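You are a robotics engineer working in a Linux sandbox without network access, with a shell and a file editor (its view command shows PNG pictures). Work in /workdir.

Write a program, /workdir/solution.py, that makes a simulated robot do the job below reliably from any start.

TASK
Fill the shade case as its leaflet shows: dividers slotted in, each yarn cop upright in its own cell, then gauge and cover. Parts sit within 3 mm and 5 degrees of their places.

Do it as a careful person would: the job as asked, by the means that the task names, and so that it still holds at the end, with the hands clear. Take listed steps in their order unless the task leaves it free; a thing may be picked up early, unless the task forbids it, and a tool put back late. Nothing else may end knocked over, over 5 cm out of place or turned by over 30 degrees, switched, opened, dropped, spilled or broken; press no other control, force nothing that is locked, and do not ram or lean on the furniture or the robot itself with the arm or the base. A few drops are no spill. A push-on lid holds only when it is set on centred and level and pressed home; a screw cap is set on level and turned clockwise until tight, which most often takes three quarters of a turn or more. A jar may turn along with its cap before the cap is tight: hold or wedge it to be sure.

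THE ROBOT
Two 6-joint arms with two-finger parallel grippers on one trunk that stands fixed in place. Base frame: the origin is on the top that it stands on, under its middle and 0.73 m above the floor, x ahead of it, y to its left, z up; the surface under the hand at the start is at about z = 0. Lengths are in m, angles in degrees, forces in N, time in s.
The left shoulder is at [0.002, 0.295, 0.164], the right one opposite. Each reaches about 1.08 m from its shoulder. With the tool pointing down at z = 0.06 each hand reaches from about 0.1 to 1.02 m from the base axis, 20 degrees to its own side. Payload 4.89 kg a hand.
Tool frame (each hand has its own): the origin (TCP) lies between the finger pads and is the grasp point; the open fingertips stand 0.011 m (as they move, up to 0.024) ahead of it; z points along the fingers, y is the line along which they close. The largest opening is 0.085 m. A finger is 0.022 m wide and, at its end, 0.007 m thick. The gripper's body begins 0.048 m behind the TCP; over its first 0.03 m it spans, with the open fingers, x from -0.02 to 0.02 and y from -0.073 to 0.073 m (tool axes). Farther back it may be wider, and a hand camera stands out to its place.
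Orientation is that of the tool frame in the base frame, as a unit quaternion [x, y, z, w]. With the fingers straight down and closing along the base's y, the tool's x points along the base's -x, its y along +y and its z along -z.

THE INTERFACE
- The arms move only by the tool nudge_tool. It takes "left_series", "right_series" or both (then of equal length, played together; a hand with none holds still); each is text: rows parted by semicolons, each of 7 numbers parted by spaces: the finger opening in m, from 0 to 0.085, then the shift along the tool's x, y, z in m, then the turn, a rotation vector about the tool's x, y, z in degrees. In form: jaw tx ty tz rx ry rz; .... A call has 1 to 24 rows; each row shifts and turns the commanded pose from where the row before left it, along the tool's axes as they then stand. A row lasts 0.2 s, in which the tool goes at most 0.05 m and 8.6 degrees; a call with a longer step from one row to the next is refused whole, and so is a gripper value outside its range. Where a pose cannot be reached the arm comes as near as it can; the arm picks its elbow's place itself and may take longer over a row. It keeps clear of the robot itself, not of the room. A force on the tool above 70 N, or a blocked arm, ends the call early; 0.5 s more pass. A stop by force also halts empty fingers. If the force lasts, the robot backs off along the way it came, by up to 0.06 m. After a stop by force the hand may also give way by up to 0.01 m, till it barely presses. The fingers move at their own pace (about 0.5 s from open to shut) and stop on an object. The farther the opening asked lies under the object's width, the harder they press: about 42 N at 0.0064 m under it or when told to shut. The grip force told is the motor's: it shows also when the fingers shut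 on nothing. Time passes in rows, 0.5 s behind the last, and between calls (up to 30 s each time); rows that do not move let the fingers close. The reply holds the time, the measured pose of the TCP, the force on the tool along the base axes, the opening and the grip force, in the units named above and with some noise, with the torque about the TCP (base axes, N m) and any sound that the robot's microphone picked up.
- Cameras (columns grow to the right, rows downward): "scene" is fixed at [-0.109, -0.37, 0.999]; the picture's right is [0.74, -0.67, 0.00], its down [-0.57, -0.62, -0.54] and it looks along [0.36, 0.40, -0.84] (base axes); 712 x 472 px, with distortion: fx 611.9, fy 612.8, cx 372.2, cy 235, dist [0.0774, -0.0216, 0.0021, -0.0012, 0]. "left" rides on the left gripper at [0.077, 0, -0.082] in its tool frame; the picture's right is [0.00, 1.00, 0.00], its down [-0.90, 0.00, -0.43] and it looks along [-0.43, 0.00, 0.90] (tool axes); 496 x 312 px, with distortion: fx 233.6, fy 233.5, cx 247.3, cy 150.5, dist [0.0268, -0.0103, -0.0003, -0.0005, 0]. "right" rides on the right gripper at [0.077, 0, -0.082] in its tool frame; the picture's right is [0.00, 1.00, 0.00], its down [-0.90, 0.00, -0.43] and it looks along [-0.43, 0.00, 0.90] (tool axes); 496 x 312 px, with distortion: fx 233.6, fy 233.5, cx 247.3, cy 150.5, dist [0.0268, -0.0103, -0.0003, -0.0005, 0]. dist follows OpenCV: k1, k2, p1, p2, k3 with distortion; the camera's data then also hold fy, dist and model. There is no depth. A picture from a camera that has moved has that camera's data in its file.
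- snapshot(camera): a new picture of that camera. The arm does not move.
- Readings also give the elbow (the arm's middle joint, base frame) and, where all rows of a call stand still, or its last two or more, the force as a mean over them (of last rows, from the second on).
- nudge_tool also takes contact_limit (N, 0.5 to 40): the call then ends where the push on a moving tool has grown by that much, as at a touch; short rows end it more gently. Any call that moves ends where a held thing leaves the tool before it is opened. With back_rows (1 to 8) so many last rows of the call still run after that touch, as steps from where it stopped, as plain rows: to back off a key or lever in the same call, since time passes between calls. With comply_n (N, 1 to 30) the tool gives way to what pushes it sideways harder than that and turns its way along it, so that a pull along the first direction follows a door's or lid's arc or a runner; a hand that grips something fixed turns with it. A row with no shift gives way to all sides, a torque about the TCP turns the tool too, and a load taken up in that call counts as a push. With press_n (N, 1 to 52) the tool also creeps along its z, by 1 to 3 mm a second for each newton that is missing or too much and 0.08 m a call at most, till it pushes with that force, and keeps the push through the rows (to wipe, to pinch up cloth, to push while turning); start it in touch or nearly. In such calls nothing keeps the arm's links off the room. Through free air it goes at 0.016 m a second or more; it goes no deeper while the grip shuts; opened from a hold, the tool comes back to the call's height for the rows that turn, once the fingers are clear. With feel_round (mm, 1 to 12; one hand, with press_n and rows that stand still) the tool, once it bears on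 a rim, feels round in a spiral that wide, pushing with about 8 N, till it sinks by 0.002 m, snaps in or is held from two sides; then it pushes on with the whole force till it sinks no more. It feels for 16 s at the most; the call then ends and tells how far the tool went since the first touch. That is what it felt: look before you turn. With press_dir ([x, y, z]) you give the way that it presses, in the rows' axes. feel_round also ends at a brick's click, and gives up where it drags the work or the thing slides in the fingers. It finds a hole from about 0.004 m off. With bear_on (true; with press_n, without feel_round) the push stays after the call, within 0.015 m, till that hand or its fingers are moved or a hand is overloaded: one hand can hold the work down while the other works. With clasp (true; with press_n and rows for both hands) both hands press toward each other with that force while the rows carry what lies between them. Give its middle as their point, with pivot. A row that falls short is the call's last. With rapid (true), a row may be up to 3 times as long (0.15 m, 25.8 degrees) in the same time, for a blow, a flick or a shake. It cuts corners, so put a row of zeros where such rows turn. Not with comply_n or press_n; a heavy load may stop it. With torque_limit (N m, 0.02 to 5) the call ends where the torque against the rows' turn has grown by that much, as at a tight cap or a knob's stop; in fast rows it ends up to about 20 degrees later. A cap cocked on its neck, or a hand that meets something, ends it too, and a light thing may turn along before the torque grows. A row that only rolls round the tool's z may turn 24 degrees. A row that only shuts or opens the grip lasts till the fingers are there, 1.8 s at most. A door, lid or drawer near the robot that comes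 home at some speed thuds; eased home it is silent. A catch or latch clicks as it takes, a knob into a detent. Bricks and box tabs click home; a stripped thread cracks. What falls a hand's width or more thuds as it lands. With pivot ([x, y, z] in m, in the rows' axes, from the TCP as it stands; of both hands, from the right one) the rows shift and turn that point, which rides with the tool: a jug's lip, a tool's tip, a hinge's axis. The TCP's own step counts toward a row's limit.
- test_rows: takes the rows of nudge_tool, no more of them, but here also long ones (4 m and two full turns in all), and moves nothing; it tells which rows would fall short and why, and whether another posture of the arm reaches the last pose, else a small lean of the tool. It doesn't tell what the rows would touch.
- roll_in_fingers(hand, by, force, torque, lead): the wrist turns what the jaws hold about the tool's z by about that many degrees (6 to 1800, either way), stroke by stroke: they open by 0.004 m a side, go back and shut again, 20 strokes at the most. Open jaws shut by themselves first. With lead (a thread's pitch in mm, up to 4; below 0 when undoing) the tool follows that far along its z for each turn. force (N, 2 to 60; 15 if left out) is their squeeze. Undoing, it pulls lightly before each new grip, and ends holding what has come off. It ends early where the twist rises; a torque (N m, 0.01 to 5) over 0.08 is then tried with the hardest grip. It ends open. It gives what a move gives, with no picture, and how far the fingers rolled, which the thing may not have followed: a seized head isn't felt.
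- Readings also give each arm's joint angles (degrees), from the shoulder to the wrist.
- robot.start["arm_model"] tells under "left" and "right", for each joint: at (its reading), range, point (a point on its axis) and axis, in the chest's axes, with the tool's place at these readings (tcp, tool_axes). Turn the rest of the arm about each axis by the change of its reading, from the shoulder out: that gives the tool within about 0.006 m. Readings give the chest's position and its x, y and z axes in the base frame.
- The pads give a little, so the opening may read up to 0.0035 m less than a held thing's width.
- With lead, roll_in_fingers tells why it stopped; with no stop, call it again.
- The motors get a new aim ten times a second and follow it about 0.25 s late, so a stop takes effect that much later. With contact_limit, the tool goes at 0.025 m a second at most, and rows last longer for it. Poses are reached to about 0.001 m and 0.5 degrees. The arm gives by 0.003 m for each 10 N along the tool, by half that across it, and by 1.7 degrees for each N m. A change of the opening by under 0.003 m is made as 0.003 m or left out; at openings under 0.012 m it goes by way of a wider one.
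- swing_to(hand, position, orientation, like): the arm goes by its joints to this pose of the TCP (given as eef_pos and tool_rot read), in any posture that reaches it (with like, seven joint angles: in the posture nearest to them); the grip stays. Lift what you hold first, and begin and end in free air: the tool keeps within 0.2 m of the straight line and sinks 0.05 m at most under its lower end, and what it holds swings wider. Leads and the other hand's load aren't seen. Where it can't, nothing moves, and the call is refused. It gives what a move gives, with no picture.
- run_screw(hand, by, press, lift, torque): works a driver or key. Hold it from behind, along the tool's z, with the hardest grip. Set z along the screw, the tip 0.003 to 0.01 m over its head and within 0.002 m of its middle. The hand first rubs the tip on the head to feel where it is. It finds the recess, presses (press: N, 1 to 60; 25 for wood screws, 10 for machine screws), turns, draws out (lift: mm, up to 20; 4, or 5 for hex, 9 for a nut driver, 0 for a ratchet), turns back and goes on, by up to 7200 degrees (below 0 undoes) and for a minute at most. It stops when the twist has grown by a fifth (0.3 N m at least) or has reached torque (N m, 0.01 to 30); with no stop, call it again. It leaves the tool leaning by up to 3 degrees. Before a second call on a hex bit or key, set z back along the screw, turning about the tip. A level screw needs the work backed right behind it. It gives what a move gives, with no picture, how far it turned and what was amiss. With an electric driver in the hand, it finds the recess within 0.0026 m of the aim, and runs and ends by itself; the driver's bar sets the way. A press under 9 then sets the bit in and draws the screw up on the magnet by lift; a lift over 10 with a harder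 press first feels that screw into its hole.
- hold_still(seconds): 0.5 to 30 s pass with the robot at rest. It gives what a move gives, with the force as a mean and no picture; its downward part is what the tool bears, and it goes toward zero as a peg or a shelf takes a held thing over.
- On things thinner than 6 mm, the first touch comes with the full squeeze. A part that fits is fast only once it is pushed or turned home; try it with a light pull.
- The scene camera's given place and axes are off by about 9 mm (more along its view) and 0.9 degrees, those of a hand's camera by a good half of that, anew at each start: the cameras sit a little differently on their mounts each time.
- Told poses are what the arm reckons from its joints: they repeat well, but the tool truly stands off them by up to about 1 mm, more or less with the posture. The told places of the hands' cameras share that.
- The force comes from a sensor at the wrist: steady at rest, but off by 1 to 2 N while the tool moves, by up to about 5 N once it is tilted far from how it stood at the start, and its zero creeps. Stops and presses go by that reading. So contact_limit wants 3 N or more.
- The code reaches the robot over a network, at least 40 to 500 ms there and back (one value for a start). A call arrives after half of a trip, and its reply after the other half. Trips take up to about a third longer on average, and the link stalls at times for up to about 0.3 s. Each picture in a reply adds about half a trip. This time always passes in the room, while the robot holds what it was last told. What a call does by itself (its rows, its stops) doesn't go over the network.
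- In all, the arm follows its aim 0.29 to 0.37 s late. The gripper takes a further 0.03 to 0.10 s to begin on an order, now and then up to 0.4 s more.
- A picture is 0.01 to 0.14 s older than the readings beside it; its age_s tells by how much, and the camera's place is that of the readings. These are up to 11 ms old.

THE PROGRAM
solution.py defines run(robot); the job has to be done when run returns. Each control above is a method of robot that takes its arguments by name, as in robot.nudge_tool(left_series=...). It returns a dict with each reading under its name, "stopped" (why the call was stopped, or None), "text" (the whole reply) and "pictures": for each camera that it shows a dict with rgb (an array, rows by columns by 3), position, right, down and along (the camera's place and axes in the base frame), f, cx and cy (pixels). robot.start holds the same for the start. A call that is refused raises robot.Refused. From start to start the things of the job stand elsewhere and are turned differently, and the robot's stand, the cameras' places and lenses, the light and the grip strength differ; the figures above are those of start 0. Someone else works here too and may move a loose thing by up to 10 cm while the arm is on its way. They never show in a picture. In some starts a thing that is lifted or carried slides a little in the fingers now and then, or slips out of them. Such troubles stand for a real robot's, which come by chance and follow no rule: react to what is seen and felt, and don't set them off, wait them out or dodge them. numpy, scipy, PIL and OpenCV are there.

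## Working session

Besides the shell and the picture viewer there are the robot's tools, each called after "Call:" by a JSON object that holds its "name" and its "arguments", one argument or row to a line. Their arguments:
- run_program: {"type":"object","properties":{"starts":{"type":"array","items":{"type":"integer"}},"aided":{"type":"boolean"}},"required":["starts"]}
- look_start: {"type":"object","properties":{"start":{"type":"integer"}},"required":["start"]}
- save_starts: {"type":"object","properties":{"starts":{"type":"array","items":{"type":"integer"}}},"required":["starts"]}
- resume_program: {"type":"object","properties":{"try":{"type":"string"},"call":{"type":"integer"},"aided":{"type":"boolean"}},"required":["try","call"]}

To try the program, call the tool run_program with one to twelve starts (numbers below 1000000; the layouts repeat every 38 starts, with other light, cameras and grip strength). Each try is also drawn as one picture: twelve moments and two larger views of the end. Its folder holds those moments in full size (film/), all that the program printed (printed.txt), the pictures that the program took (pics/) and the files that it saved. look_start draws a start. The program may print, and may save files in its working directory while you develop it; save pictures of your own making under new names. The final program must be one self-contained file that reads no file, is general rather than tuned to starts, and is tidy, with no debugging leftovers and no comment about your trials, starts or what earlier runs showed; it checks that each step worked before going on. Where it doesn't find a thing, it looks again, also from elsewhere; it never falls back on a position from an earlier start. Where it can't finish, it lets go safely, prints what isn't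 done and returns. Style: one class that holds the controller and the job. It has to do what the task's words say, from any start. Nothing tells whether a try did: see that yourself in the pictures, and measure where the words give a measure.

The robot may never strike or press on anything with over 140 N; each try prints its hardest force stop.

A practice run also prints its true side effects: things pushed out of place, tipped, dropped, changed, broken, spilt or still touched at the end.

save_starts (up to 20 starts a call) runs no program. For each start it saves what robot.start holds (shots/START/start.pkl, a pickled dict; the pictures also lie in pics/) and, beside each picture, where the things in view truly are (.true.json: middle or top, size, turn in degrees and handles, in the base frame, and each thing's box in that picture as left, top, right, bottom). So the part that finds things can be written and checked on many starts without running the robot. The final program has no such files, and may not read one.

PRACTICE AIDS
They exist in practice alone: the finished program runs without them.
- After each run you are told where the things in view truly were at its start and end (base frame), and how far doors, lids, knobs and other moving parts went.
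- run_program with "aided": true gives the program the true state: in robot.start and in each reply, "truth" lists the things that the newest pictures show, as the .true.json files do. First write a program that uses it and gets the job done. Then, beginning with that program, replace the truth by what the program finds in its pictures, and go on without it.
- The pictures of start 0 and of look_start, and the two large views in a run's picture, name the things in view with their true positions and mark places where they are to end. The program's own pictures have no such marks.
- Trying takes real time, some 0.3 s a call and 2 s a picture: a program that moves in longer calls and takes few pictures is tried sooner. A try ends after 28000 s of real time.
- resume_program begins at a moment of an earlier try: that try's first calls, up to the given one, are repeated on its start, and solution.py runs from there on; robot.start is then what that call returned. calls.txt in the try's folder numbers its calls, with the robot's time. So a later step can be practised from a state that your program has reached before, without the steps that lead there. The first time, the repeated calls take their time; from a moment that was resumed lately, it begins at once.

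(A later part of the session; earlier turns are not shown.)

```bash
cd /workdir; cat > dev/base.py <<'E'
import numpy as np, cv2, pickle, time
from scipy.spatial.transform import Rotation as Rot
DOWN=np.diag([-1.,1.,-1.])
def Rz(d): return Rot.from_euler('z',d,degrees=True).as_matrix()
def Ry(d): return Rot.from_euler('y',d,degrees=True).as_matrix()
def Rx(d): return Rot.from_euler('x',d,degrees=True).as_matrix()
CAMP=np.array([0.077,0,-0.082])
class B:
    def __init__(s,robot):
        s.r=robot; s.last=robot.start; s.jaw={'left':.085,'right':.085}; s.n=0
    def pose(s,h):
        return np.array(s.last[h+'_eef_pos']),Rot.from_quat(s.last[h+'_tool_rot']).as_matrix()
    def go(s,h,p,R=None,jaw=None,step=0.045,**kw):
        p0,R0=s.pose(h)
        if R is None: R=R0
        if jaw is not None: s.jaw[h]=jaw
        p=np.array(p,float)
        rv=Rot.from_matrix(R0.T@R).as_rotvec()
        n=int(max(1,np.ceil(np.linalg.norm(p-p0)/step),np.ceil(np.degrees(np.linalg.norm(rv))/8)))
        rows=[];Rc=R0
        for i in range(n):
            d=Rc.T@(p-p0)/n
            rows.append(' '.join('%.5f'%v for v in [s.jaw[h],*d,*np.degrees(rv/n)]))
            Rc=Rc@Rot.from_rotvec(rv/n).as_matrix()
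        for i in range(0,n,24):
            s.last=s.r.nudge_tool(**{h+'_series':'; '.join(rows[i:i+24])},**kw)
            if s.last['stopped']: print('STOP',s.last['stopped']); break
        p1,R1=s.pose(h)
        print(h,'err',np.round((p1-p)*1000,1),np.round(np.degrees(Rot.from_matrix(R1.T@R).as_rotvec()),2),'pics',list(s.last.get('pictures',{})),'t',s.last['clock'],s.last[h+'_joint angles'])
        return s.last
    def camgo(s,h,c,R):
        return s.go(h,np.array(c)-R@CAMP,R)
    def snap(s,h,name):
        r=s.r.snapshot(camera=h)
        p=r['pictures'][h]
        pickle.dump(dict(pic=p,read={k:v for k,v in r.items() if k!='pictures'}),open(name+'.pkl','wb'))
        cv2.imwrite(name+'.png',p['rgb'][...,::-1])
        return r
E
cat dev/base.py > solution.py; cat >> solution.py <<'E'
def run(robot):
    b=B(robot)
    print(robot.start.get('truth'))
    r=b.go('left',[0.45,0.07,0.35],DOWN)
    print(r['text']); print(r.keys())
    r=b.snap('left','a0'); print(r['text']); print(r.keys())
    R=Ry(-25)@DOWN
    b.camgo('left',[0.42,0.07,0.33],R); b.snap('left','a1')
    for i,(y,x,z) in enumerate([(0.17,0.52,0.30),(0.07,0.52,0.30),(-0.03,0.52,0.30),(-0.03,0.47,0.24),(0.07,0.47,0.24),(0.17,0.47,0.24)]):
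        b.camgo('left',[x,y,z],R); b.snap('left','b%d'%i)
    b.go('left',[0.38,0.13,0.2],DOWN); b.snap('left','c0')
    b.go('left',[0.38,0.13,0.12],DOWN); b.snap('left','c1')
    b.go('left',[0.30,0.13,0.12],DOWN); b.snap('left','c2')
    b.go('left',[0.38,0.13,0.12],Rz(90)@DOWN); b.snap('left','c3')
    b.go('left',[0.30,0.37,0.2],DOWN); b.snap('left','d0')
    b.go('left',[0.27,0.37,0.1],DOWN); b.snap('left','d1')
    b.go('left',[0.45,0.42,0.25],DOWN); b.snap('left','d2')
    b.go('right',[0.42,-0.11,0.15],Rz(90)@DOWN); b.snap('right','e0')
    b.go('right',[0.42,-0.11,0.15],DOWN); b.snap('right','e1')
    b.go('right',[0.42,-0.36,0.15],DOWN); b.snap('right','e2')
E
```

```text
(no output)
```

Call:
{"name": "run_program", "arguments": {
  "starts": [0],
  "aided": true
}}

```text
start 0: the program ran to its end; ended at 36 s after 36 calls; force stops 0; side effects: none; picture: runs/004_start0/film.png
truly, at the start (base frame, m): long divider middle [0.225, 0.37, 0.026], turned -90.0 degrees; long divider middle [0.275, 0.37, 0.026], turned -90.0 degrees; short divider middle [0.42, -0.07, 0.026], turned 0.0 degrees; short divider middle [0.42, -0.11, 0.026], turned 0.0 degrees; short divider middle [0.42, -0.15, 0.026], turned 0.0 degrees; red yarn cop middle [0.402, -0.405, 0.018], turned -1.0 degrees; pink yarn cop middle [0.202, -0.013, 0.044], turned 88.0 degrees; orange yarn cop middle [0.491, -0.263, 0.044], turned -149.0 degrees; yellow yarn cop middle [0.434, -0.221, 0.044], turned -90.0 degrees; green yarn cop middle [0.28, -0.339, 0.044], turned 48.0 degrees; teal yarn cop middle [0.375, -0.276, 0.044], turned -100.0 degrees; blue yarn cop middle [0.296, -0.084, 0.044], turned 159.0 degrees; purple yarn cop middle [0.229, -0.272, 0.044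], turned 177.0 degrees; white yarn cop middle [0.524, 0.003, 0.044], turned 31.0 degrees; grey yarn cop middle [0.298, -0.157, 0.044], turned -118.0 degrees; brown yarn cop middle [0.498, -0.203, 0.044], turned -12.0 degrees
truly, at the end (base frame, m): long divider middle [0.225, 0.37, 0.026], turned -90.0 degrees; long divider middle [0.275, 0.37, 0.026], turned -90.0 degrees; short divider middle [0.42, -0.07, 0.026], turned 0.0 degrees; short divider middle [0.42, -0.11, 0.026], turned 0.0 degrees; short divider middle [0.42, -0.15, 0.026], turned 0.0 degrees; red yarn cop middle [0.402, -0.405, 0.018], turned -1.0 degrees; orange yarn cop middle [0.491, -0.263, 0.044], turned -149.0 degrees; yellow yarn cop middle [0.434, -0.221, 0.044], turned -90.0 degrees; green yarn cop middle [0.28, -0.339, 0.044], turned 48.0 degrees; teal yarn cop middle [0.375, -0.276, 0.044], turned -100.0 degrees; blue yarn cop middle [0.296, -0.084, 0.044], turned 159.0 degrees; purple yarn cop middle [0.229, -0.272, 0.044], turned 177.0 degrees; white yarn cop middle [0.524, 0.003, 0.044], turned 31.0 degrees; grey yarn cop middle [0.298, -0.157, 0.044], turned -118.0 degrees; brown yarn cop middle [0.498, -0.203, 0.044], turned -12.0 degrees; black yarn cop middle [0.505, -0.394, 0.018], turned -1.0 degrees
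-9.4]
right_elbow: [-0.0601, -0.3929, 0.5712]
left joints allow a turn about the tool's z of: [200.0, -140.0]
chest position: [0.0001, 0.0001, 0.1639]
chest axes: [[1.0, 0.0001, 0.0], [-0.0001, 1.0, 0.0], [0.0, 0.0, 1.0]]
dict_keys(['stopped', 'text', 'clock', 'left_eef_pos', 'left_tool_rot', 'left_wrist_force', 'left_wrist_torque', 'left_width', 'left_finger_force', 'left_joint angles', 'left_elbow', 'right_eef_pos', 'right_tool_rot', 'right_wrist_force', 'right_wrist_torque', 'right_width', 'right_finger_force', 'right_joint angles', 'right_elbow', "left joints allow a turn about the tool's z of", 'chest position', 'chest axes', 'truth', 'pictures'])
taken
dict_keys(['stopped', 'text', 'taken', 'truth', 'pictures'])
left err [0.1 0.4 0.5] [ 0.27 -0.4   0.17] pics [] t 3.0 [28.6, 2.7, 0.0, 104.7, 129.2, 101.7, 26.6]
left err [ 0.7  0.  -0.3] [0.14 0.07 0.09] pics [] t 4.8 [13.7, 7.5, 0.0, 104.9, 136.8, 95.9, 12.6]
left err [-1.  -0.5 -0.3] [ 0.17  0.18 -0.27] pics [] t 6.3 [24.0, 14.3, 0.0, 96.4, 133.8, 100.2, 21.7]
left err [-0.3 -0.2  0.9] [-0.22 -0.04  0.05] pics [] t 7.8 [32.2, 22.5, 0.0, 84.5, 128.6, 102.8, 29.7]
left err [0.6 0.5 0.4] [ 0.05 -0.04  0.22] pics [] t 9.2 [34.7, 21.1, 0.0, 95.9, 137.9, 103.9, 32.4]
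left err [ 0.1 -0.3 -0.4] [-0.16 -0.18 -0.2 ] pics [] t 10.8 [25.9, 12.8, 0.0, 107.7, 143.2, 100.4, 23.6]
left err [-0.2  0.4  0.4] [-0.09  0.29  0.14] pics [] t 12.3 [15.1, 5.4, 0.0, 117.1, 147.1, 96.3, 13.8]
left err [-0.2 -1.   0.2] [0.   0.11 0.23] pics [] t 14.2 [24.3, -7.3, 0.0, 118.8, 111.6, 90.0, 24.4]
left err [-0.2  0.8 -0.2] [ 0.   -0.34 -0.46] pics [] t 15.6 [24.0, -1.2, 0.0, 126.5, 125.0, 89.9, 23.6]
left err [ 0.4 -0.6  0.3] [0.   0.   0.23] pics [] t 16.9 [29.6, -9.7, 0.0, 134.0, 124.3, 90.0, 29.7]
left err [-0.5 -0.1  0.1] [ 0.16  0.16 -0.08] pics [] t 20.2 [24.2, -1.2, 0.0, 126.4, 125.0, 90.1, 114.2]
left err [-0.9 -0.4 -0.3] [-0.11  0.23  0.23] pics [] t 23.6 [-21.6, -42.6, 0.0, 137.8, 95.4, 89.8, -21.4]
left err [0.5 0.9 0.1] [-0.11 -0.11 -0.23] pics [] t 25.1 [-25.3, -45.6, 0.0, 153.3, 107.6, 90.0, -25.4]
left err [-0.2 -1.2 -0.2] [0.46 0.   0.34] pics [] t 27.2 [-19.7, -16.1, 0.0, 118.0, 102.1, 90.4, -19.4]
right err [-0.5 -0.3  0.2] [-0.   -0.16 -0.16] pics [] t 30.5 [24.4, 2.2, 0.0, 117.8, 120.0, 90.1, -65.5]
right err [ 0.2 -0.3  0.2] [-0.11  0.    0.23] pics [] t 33.9 [24.4, 2.3, 0.0, 117.8, 120.0, 90.1, 24.2]
right err [-0.8  0.7 -1.1] [ 0.46  0.11 -0.11] pics [] t 36.0 [-12.3, -14.7, 0.0, 132.8, 118.0, 89.5, -12.2]
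```

```bash
cd /workdir; ls -R runs/004_start0 | head -80; cat runs/004_start0/calls.txt | cut -c1-200 | head; head -c 6000 runs/004_start0/printed.txt | tail -c 2500; cat > dev/tile.py <<'E'
import sys,cv2,numpy as np
# tile.py out cols scale rot files...
out,c,sc,rot=sys.argv[1],int(sys.argv[2]),float(sys.argv[3]),int(sys.argv[4])
ims=[]
for f in sys.argv[5:]:
    im=cv2.imread(f)
    if rot: im=im[::-1,::-1].copy()
    im=cv2.resize(im,None,fx=sc,fy=sc,interpolation=cv2.INTER_CUBIC if sc>1 else cv2.INTER_AREA)
    cv2.putText(im,f.split('/')[-1][:-4],(5,18),0,0.55,(0,0,255),2)
    ims.append(im)
H=max(i.shape[0] for i in ims);W=max(i.shape[1] for i in ims)
ims=[np.pad(i,((0,H-i.shape[0]),(0,W-i.shape[1]),(0,0))) for i in ims]
while len(ims)%c: ims.append(np.zeros_like(ims[0]))
cv2.imwrite(out,np.vstack([np.hstack(ims[i:i+c]) for i in range(0,len(ims),c)]))
E
```

```text
runs/004_start0:
a0.pkl
a0.png
a1.pkl
a1.png
b0.pkl
b0.png
b1.pkl
b1.png
b2.pkl
b2.png
b3.pkl
b3.png
b4.pkl
b4.png
b5.pkl
b5.png
c0.pkl
c0.png
c1.pkl
c1.png
c2.pkl
c2.png
c3.pkl
c3.png
calls.txt
d0.pkl
d0.png
d1.pkl
d1.png
d2.pkl
d2.png
e0.pkl
e0.png
e1.pkl
e1.png
e2.pkl
e2.png
film
film.png
pics
printed.txt
solution.py

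runs/004_start0/film:
00_0s.png
01_6s.png
02_6s.png
03_12s.png
04_12s.png
05_20s.png
06_20s.png
07_27s.png
08_27s.png
09_34s.png
10_34s.png
11_36s.png

runs/004_start0/pics:
000_left.json
000_left.png
000_right.json
000_right.png
000_scene.json
000_scene.png
002_left.json
002_left.png
004_left.json
004_left.png
006_left.json
006_left.png
009_left.json
009_left.png
011_left.json
011_left.png
013_left.json
013_left.png
015_left.json
015_left.png
018_left.json
1 1.3 s nudge_tool
2 1.4 s snapshot
3 3.0 s nudge_tool
4 3.1 s snapshot
5 4.8 s nudge_tool
6 4.9 s snapshot
7 6.3 s nudge_tool
8 6.4 s snapshot
9 7.8 s nudge_tool
10 7.9 s snapshot
-9.4]
right_elbow: [-0.0601, -0.3929, 0.5712]
left joints allow a turn about the tool's z of: [200.0, -140.0]
chest position: [0.0001, 0.0001, 0.1639]
chest axes: [[1.0, 0.0001, 0.0], [-0.0001, 1.0, 0.0], [0.0, 0.0, 1.0]]
dict_keys(['stopped', 'text', 'clock', 'left_eef_pos', 'left_tool_rot', 'left_wrist_force', 'left_wrist_torque', 'left_width', 'left_finger_force', 'left_joint angles', 'left_elbow', 'right_eef_pos', 'right_tool_rot', 'right_wrist_force', 'right_wrist_torque', 'right_width', 'right_finger_force', 'right_joint angles', 'right_elbow', "left joints allow a turn about the tool's z of", 'chest position', 'chest axes', 'truth', 'pictures'])
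taken
dict_keys(['stopped', 'text', 'taken', 'truth', 'pictures'])
left err [0.1 0.4 0.5] [ 0.27 -0.4   0.17] pics [] t 3.0 [28.6, 2.7, 0.0, 104.7, 129.2, 101.7, 26.6]
left err [ 0.7  0.  -0.3] [0.14 0.07 0.09] pics [] t 4.8 [13.7, 7.5, 0.0, 104.9, 136.8, 95.9, 12.6]
left err [-1.  -0.5 -0.3] [ 0.17  0.18 -0.27] pics [] t 6.3 [24.0, 14.3, 0.0, 96.4, 133.8, 100.2, 21.7]
left err [-0.3 -0.2  0.9] [-0.22 -0.04  0.05] pics [] t 7.8 [32.2, 22.5, 0.0, 84.5, 128.6, 102.8, 29.7]
left err [0.6 0.5 0.4] [ 0.05 -0.04  0.22] pics [] t 9.2 [34.7, 21.1, 0.0, 95.9, 137.9, 103.9, 32.4]
left err [ 0.1 -0.3 -0.4] [-0.16 -0.18 -0.2 ] pics [] t 10.8 [25.9, 12.8, 0.0, 107.7, 143.2, 100.4, 23.6]
left err [-0.2  0.4  0.4] [-0.09  0.29  0.14] pics [] t 12.3 [15.1, 5.4, 0.0, 117.1, 147.1, 96.3, 13.8]
left err [-0.2 -1.   0.2] [0.   0.11 0.23] pics [] t 14.2 [24.3, -7.3, 0.0, 118.8, 111.6, 90.0, 24.4]
left err [-0.2  0.8 -0.2] [ 0.   -0.34 -0.46] pics [] t 15.6 [24.0, -1.2, 0.0, 126.5, 125.0, 89.9, 23.6]
left err [ 0.4 -0.6  0.3] [0.   0.   0.23] pics [] t 16.9 [29.6, -9.7, 0.0, 134.0, 124.3, 90.0, 29.7]
left err [-0.5 -0.1  0.1] [ 0.16  0.16 -0.08] pics [] t 20.2 [24.2, -1.2, 0.0, 126.4, 125.0, 90.1, 114.2]
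left err [-0.9 -0.4 -0.3] [-0.11  0.23  0.23] pics [] t 23.6 [-21.6, -42.6, 0.0, 137.8, 95.4, 89.8, -21.4]
left err [0.5 0.9 0.1] [-0.11 -0.11 -0.23] pics [] t 25.1 [-25.3, -45.6, 0.0, 153.3, 107.6, 90.0, -25.4]
left err [-0.2 -1.2 -0.2] [0.46 0.   0.34] pics [] t 27.2 [-19.7, -16.1, 0.0, 118.0, 102.1, 90.4, -19.4]
right err [-0.5 -0.3  0.2] [-0.   -0.16 -0.16] pics [] t 30.5 [24.4, 2.2, 0.0, 117.8, 120.0, 90.1, -65.5]
right err [ 0.2 -0.3  0.2] [-0.11  0.    0.23] pics [] t 33.9 [24.4, 2.3, 0.0, 117.8, 120.0, 90.1, 24.2]
right err [-0.8  0.7 -1.1] [ 0.46  0.11 -0.11] pics [] t 36.0 [-12.3, -14.7, 0.0, 132.8, 118.0, 89.5, -12.2]
```

View /workdir/runs/004_start0/film.png

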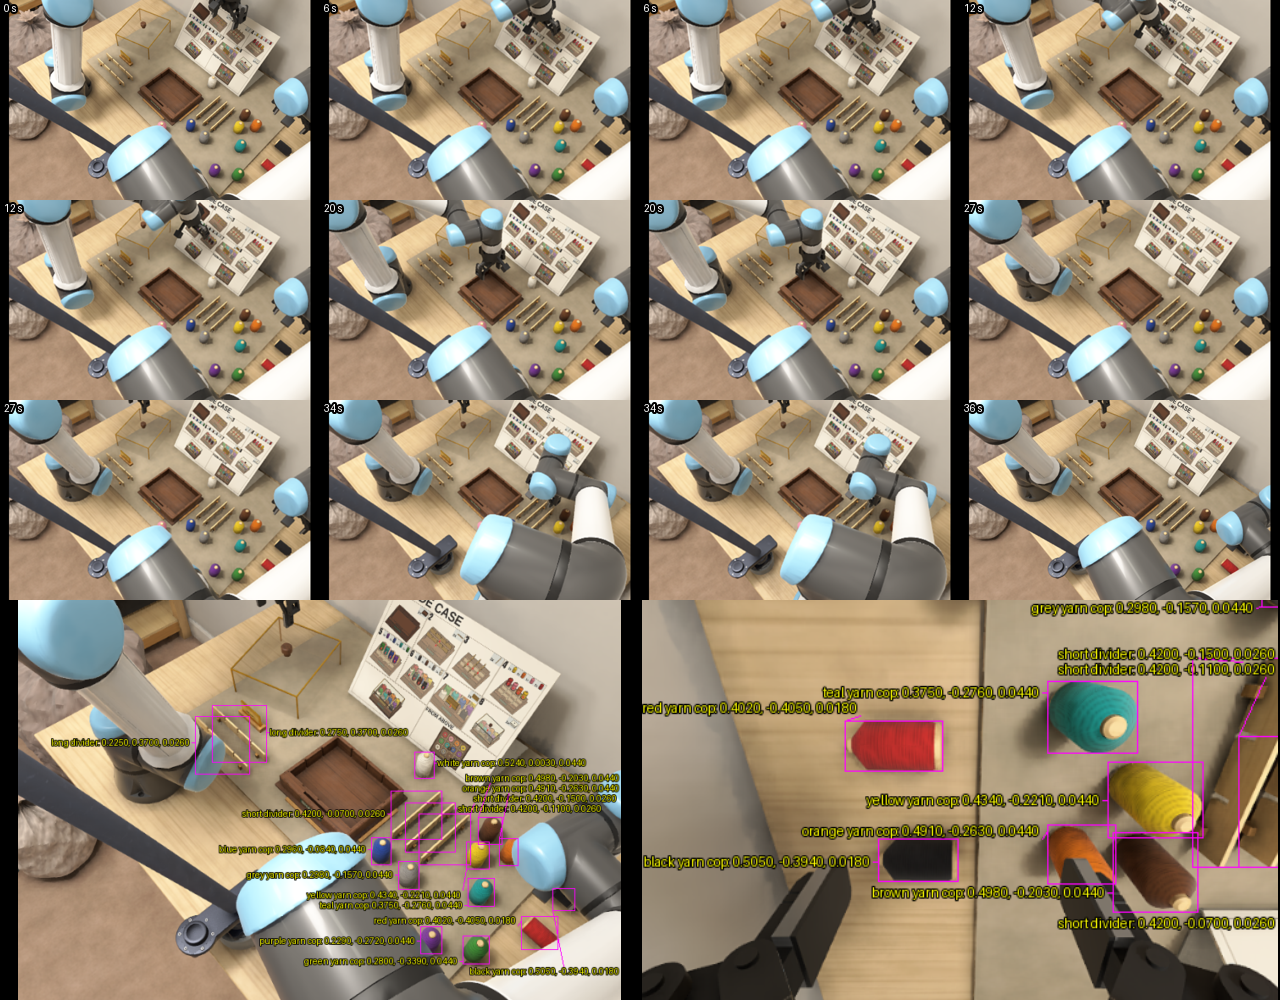

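```bash
cd /workdir; R=runs/004_start0; python3 dev/tile.py dev/v/t.png 2 1.6 1 $R/a1.png $R/b0.png $R/b1.png $R/b2.png $R/b3.png $R/b4.png $R/b5.png $R/a0.png;  python3 dev/tile.py dev/v/t2.png 2 1.6 1 $R/c?.png $R/d?.png $R/e0.png
```

```text
(no output)
```

View /workdir/dev/v/t.png

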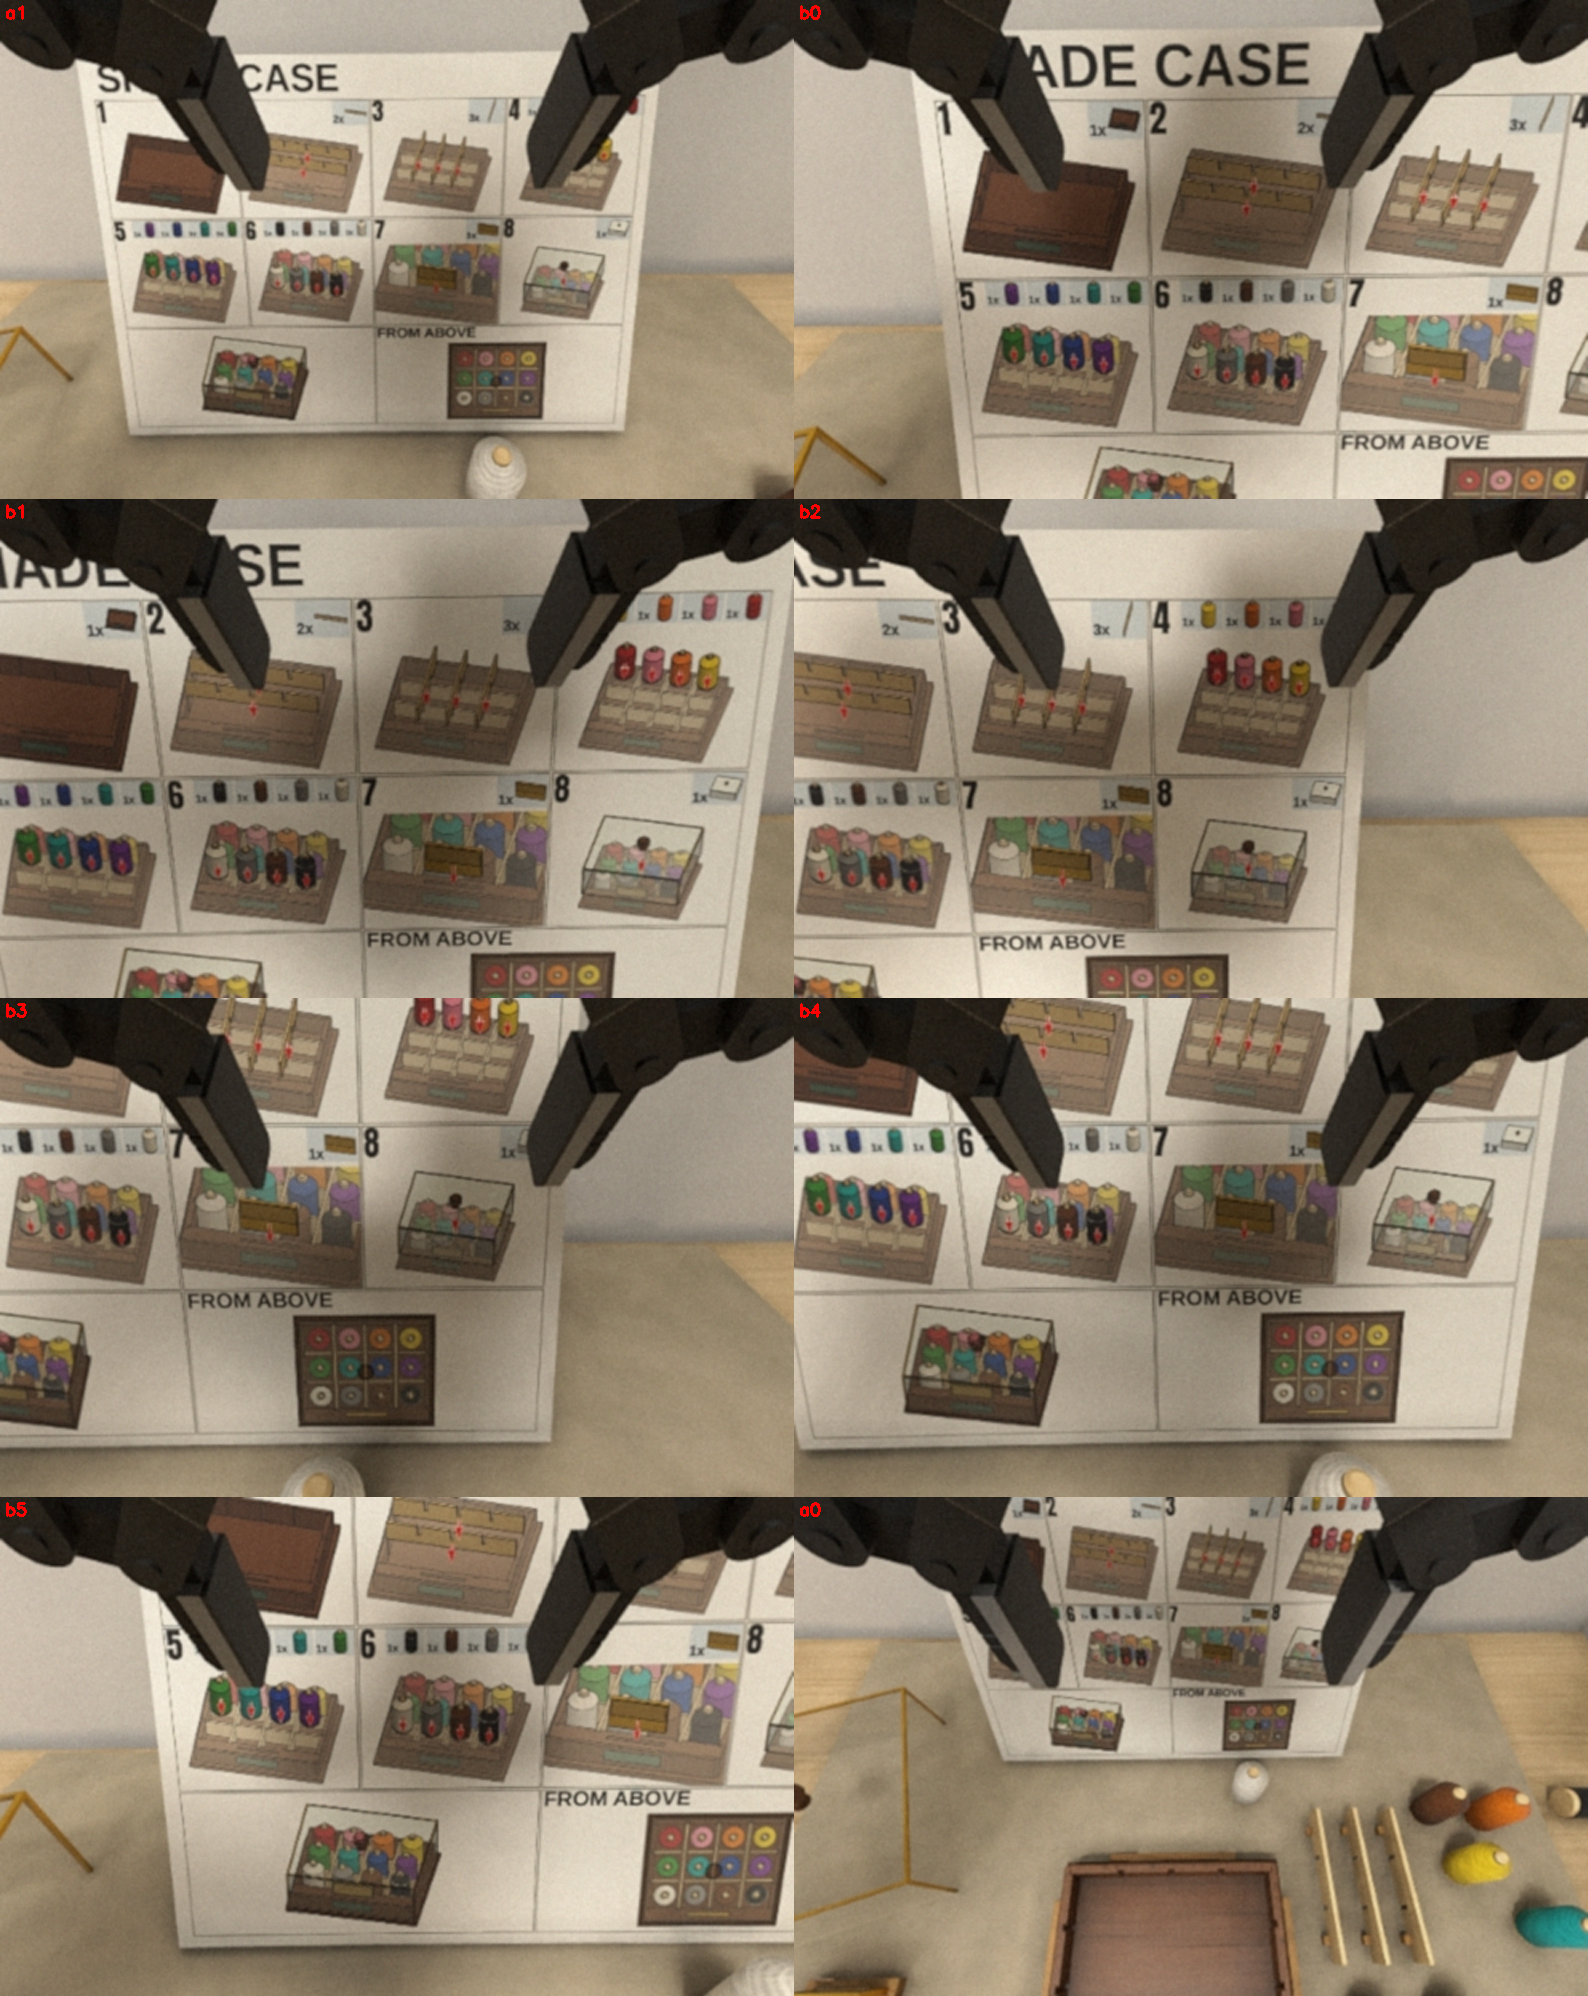

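View /workdir/dev/v/t2.png

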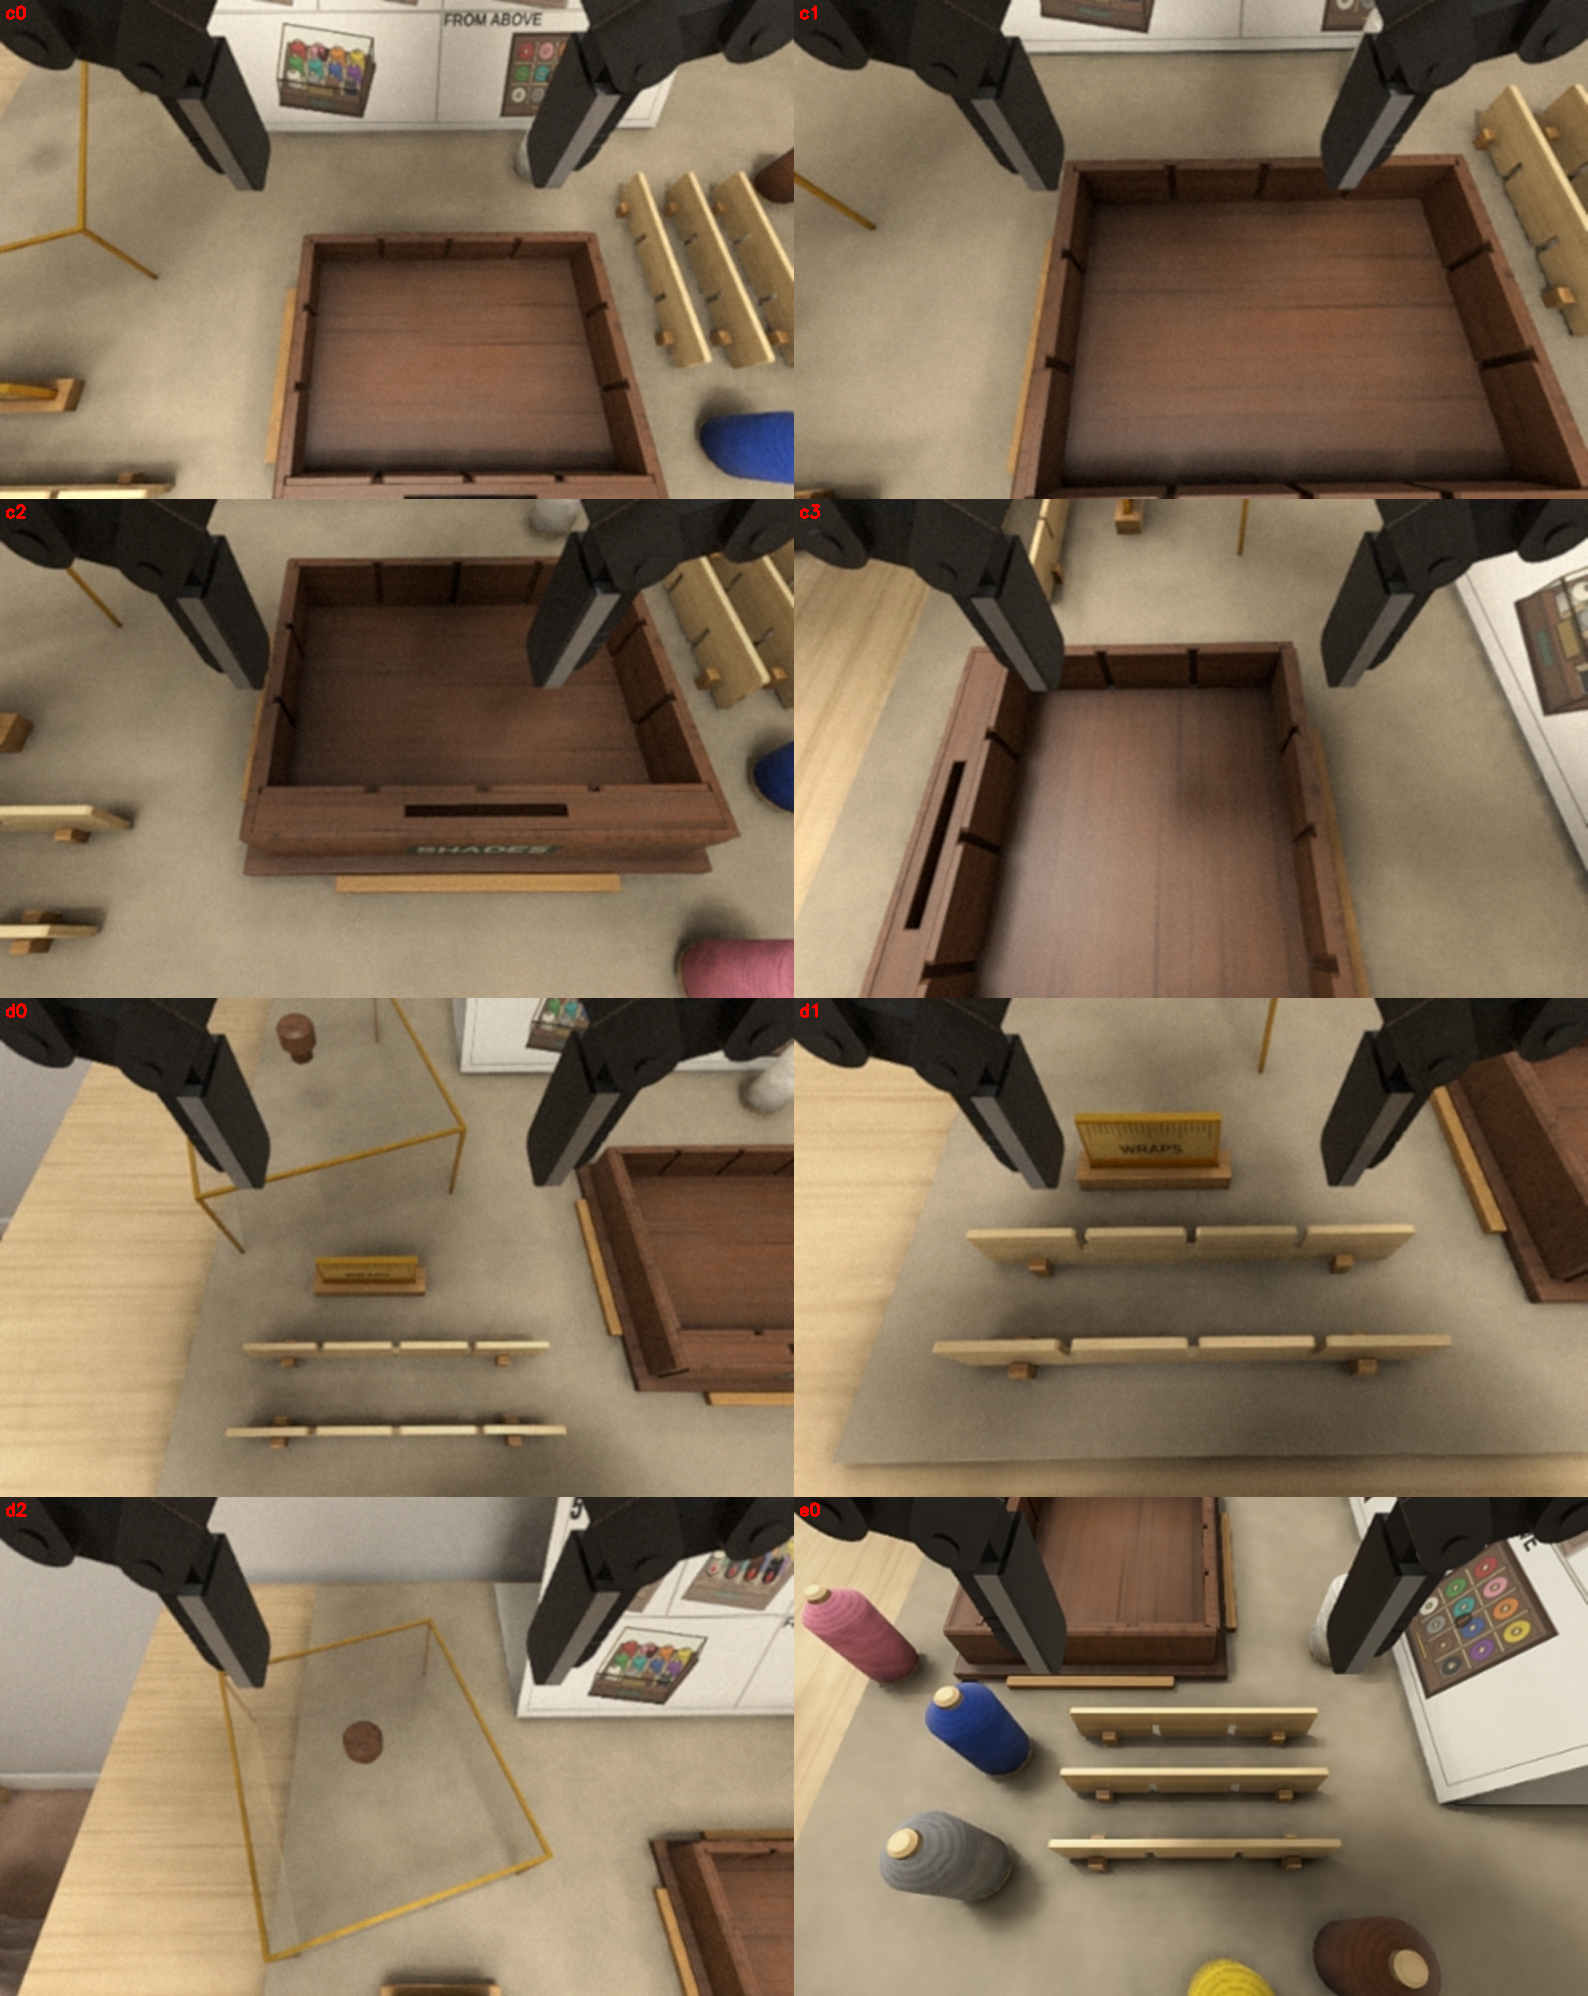

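```bash
cd /workdir; cat > dev/cam.py <<'E'
import numpy as np, cv2, pickle, json
def load_start(s): return pickle.load(open(f'/workdir/shots/{s}/start.pkl','rb'))
def truth(s):
    T={}
    for c in ('scene','left','right'):
        for t in json.load(open(f'/workdir/shots/{s}/pics/000_{c}.true.json'))['things']:
            T[(t['name'],tuple(t['centre']))]=t
    return list(T.values())
def RC(p):
    R=np.array([p['right'],p['down'],p['along']],float).T
    U,_,V=np.linalg.svd(R); return U@V,np.array(p['position'],float)
def proj(p,X,R=None,c=None):
    if R is None: R,c=RC(p)
    q=(np.asarray(X)-c)@R
    z=np.maximum(q[...,2],1e-3)
    x=q[...,0]/z;y=q[...,1]/z
    k1,k2,p1,p2,k3=p['dist']
    r2=np.minimum(x*x+y*y,3)
    d=1+k1*r2+k2*r2*r2
    return np.stack([p['cx']+p['f']*(x*d+2*p1*x*y+p2*(r2+2*x*x)),p['cy']+p['fy']*(y*d+p1*(r2+2*y*y)+2*p2*x*y)],-1)
def rays(p,uv,R=None):
    if R is None: R,_=RC(p)
    K=np.array([[p['f'],0,p['cx']],[0,p['fy'],p['cy']],[0,0,1]])
    n=cv2.undistortPoints(np.asarray(uv,float).reshape(-1,1,2),K,np.array(p['dist'],float)).reshape(-1,2)
    return np.c_[n,np.ones(len(n))]@R.T
def onplane(p,uv,z,R=None,c=None):
    if R is None: R,c=RC(p)
    d=rays(p,uv,R); return c+d*((z-c[2])/d[:,2])[:,None]
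def ortho(p,z,xr,yr,res,R=None,c=None):
    xs=np.arange(xr[1],xr[0],-res);ys=np.arange(yr[1],yr[0],-res)
    X=np.stack(np.broadcast_arrays(xs[:,None],ys[None,:],z),-1)
    uv=proj(p,X,R,c).astype(np.float32)
    return cv2.remap(p['rgb'],uv[...,0],uv[...,1],cv2.INTER_CUBIC)
E
cat > dev/o1.py <<'E'
import sys; sys.path.insert(0,'dev')
from cam import *
ims=[]
for s in (5,6,14,28,20,12,22,19,13):
    p=load_start(s)['pictures']['scene']
    o=ortho(p,0,(-0.4,1.0),(-0.9,0.8),0.003).copy()
    for x in np.arange(-0.2,1.0,0.2): cv2.line(o,(0,int((1.0-x)/.003)),(o.shape[1],int((1.0-x)/.003)),(255,0,0) if abs(x)<.01 else (0,0,255),1)
    for y in np.arange(-0.8,0.8,0.2): cv2.line(o,(int((.8-y)/.003),0),(int((.8-y)/.003),o.shape[0]),(255,0,0) if abs(y)<.01 else (0,0,255),1)
    cv2.putText(o,str(s),(5,25),0,0.9,(255,255,0),2)
    ims.append(o)
cv2.imwrite('dev/v/t.png',np.vstack([np.hstack(ims[i:i+3]) for i in (0,3,6)])[...,::-1])
E
python3 dev/o1.py
```

```text
(no output)
```

View /workdir/dev/v/t.png

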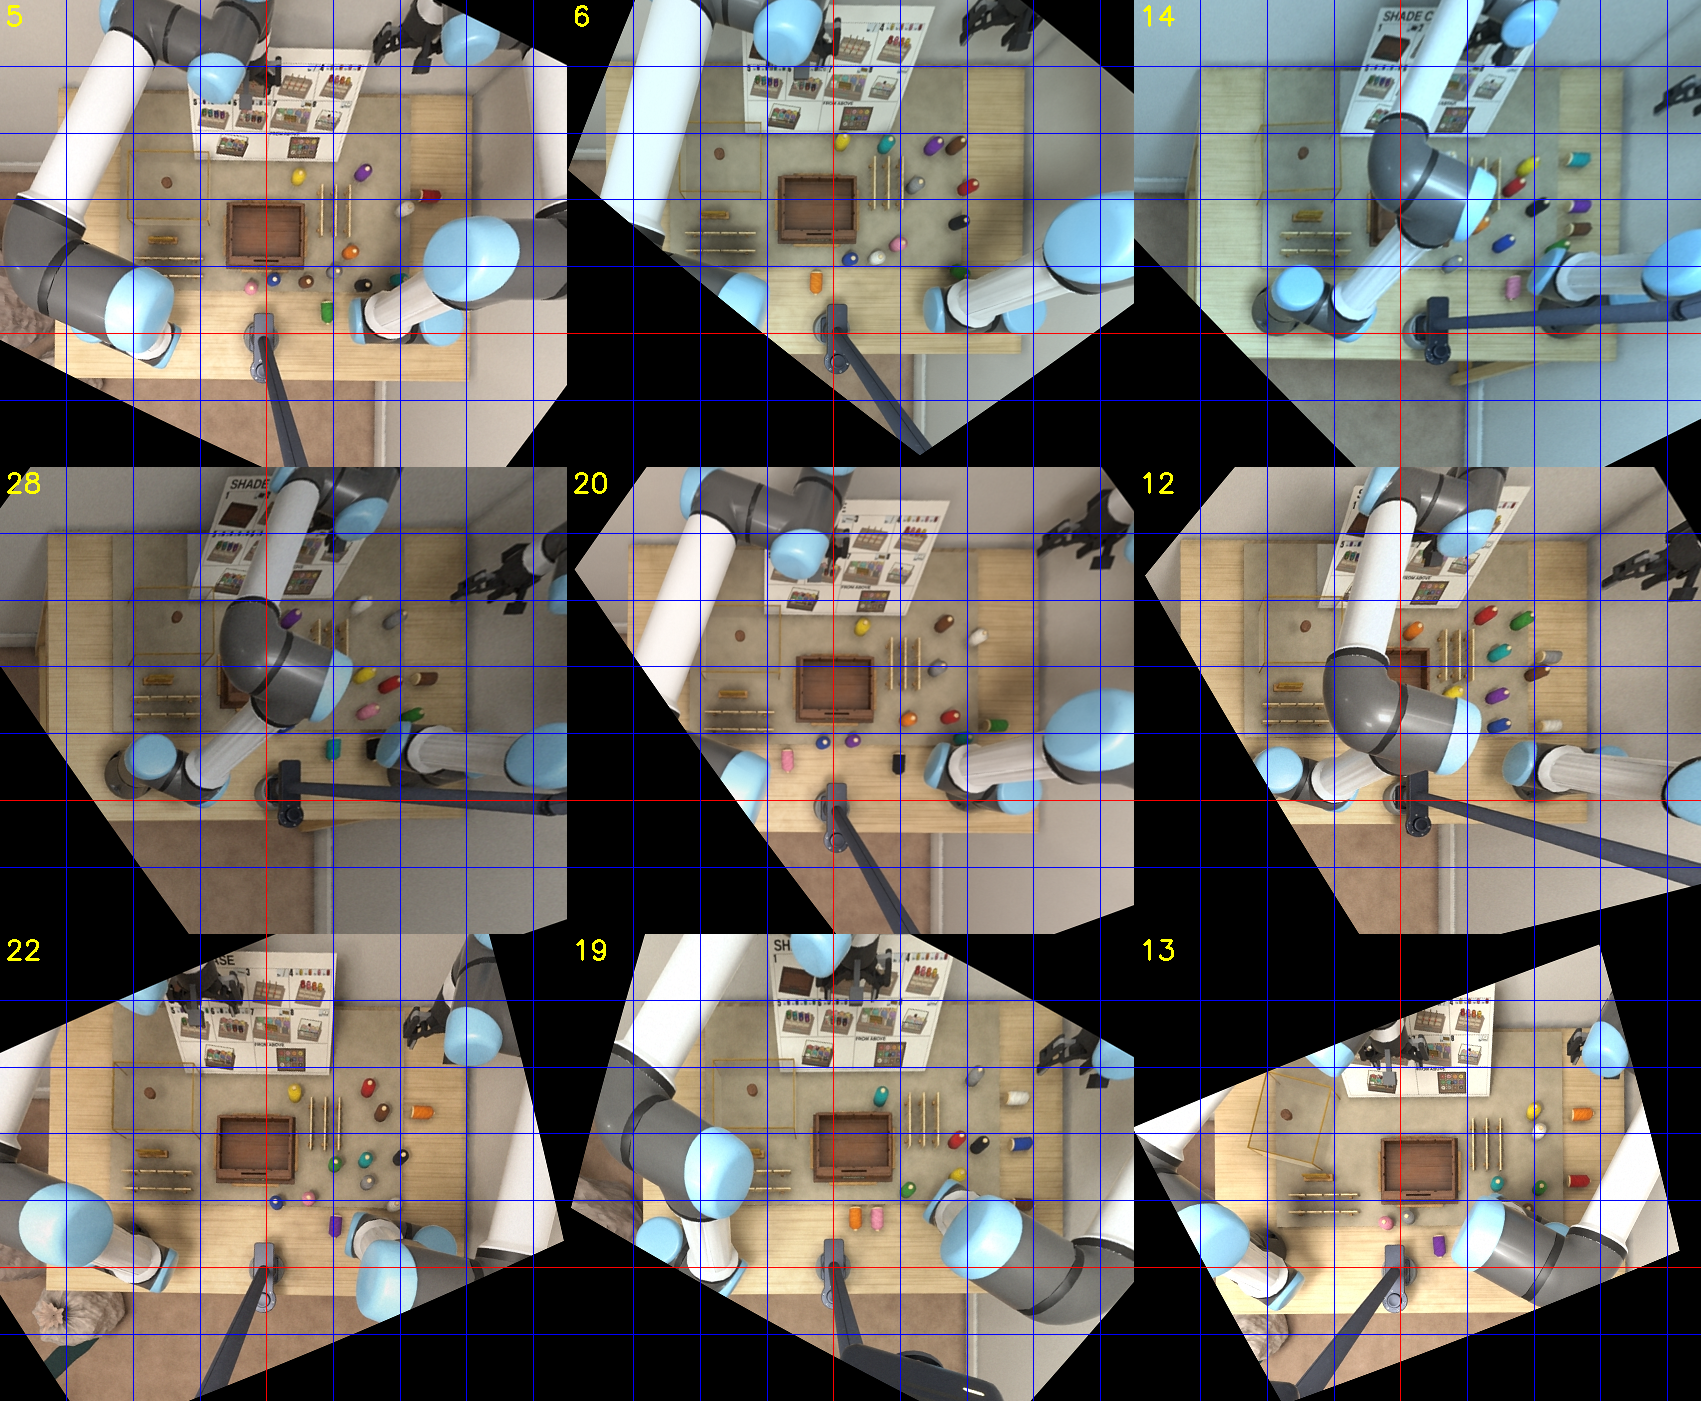

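```bash
cd /workdir; cat dev/base.py > solution.py; cat >> solution.py <<'E'
def run(robot):
    b=B(robot)
    C=np.array([0.36,0.09,0.04])
    def view(h,name,tgt,dist,az,tilt):
        # optical axis aimed at tgt
        R=Rz(az)@Ry(-tilt)@DOWN
        al=R@np.array([-0.43,0,0.903])
        b.camgo(h,np.array(tgt)-dist*al,R); b.snap(h,name)
    k=0
    for az,tilt,dist,dx,dy in [(0,-10,.25,0,0),(0,-25,.2,0,0),(0,10,.22,0,0),(-45,0,.22,0,0),(-90,-10,.22,0,0),(-135,0,.22,0,0),(-180,0,.22,0,0),(-90,-20,.17,0,0.05),(-90,-20,.17,0,-0.05),(0,-20,.16,-0.05,0),(45,0,.22,0,0),(90,0,.22,0,0),(0,0,.16,0.05,0),(0,25,.22,-0.06,0)]:
        view('left','L%02d'%k,C+[dx,dy,0],dist,az,tilt); k+=1
    view('left','D0',[0.225,0.37,0.03],0.17,0,10)
    view('left','D1',[0.33,0.39,0.03],0.17,0,0)
    view('left','D2',[0.25,0.37,0.03],0.2,90,-10)
    b.go('left',[0.35,0.35,0.25],DOWN)
    view('left','V0',[0.48,0.40,0.06],0.3,0,0)
    view('left','V1',[0.48,0.40,0.06],0.3,45,10)
    view('left','V2',[0.48,0.40,0.06],0.3,90,10)
    b.go('left',[0.35,0.30,0.25],DOWN)
    view('right','S0',[0.42,-0.11,0.03],0.2,90,10)
    view('right','S1',[0.30,-0.12,0.04],0.17,90,30)
    k=0
    for az,tilt,dist,dx,dy in [(0,-10,.25,0,0),(45,0,.22,0,0),(90,-10,.22,0,0),(135,0,.22,0,0),(0,10,.22,0,0),(-45,0,.22,0,0)]:
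        view('right','R%02d'%k,C+[dx,dy,0],dist,az,tilt); k+=1
    b.go('right',[0.35,-0.1,0.25],DOWN)
    b.go('left',[0.35,0.2,0.25],DOWN)
    view('right','G0',[0.33,0.2,0.31],0.25,90,64.5)
    b.go('left',[0.35,0.2,0.25],Rz(-90)@DOWN); b.snap('right','G1')
    b.go('left',[0.35,0.2,0.25],Rz(-90)@DOWN,jaw=0.036); b.go('left',[0.35,0.2,0.25]);b.snap('right','G2'); b.snap('left','F36')
    b.go('left',[0.35,0.2,0.25],Rz(-90)@DOWN,jaw=0.0); b.go('left',[0.35,0.2,0.25]);b.snap('right','G3'); b.snap('left','F0')
    b.go('right',[0.35,-0.1,0.25],DOWN)
    view('right','P0',[0.0,0.0,0.15],0.35,150,50)
E
```

```text
(no output)
```

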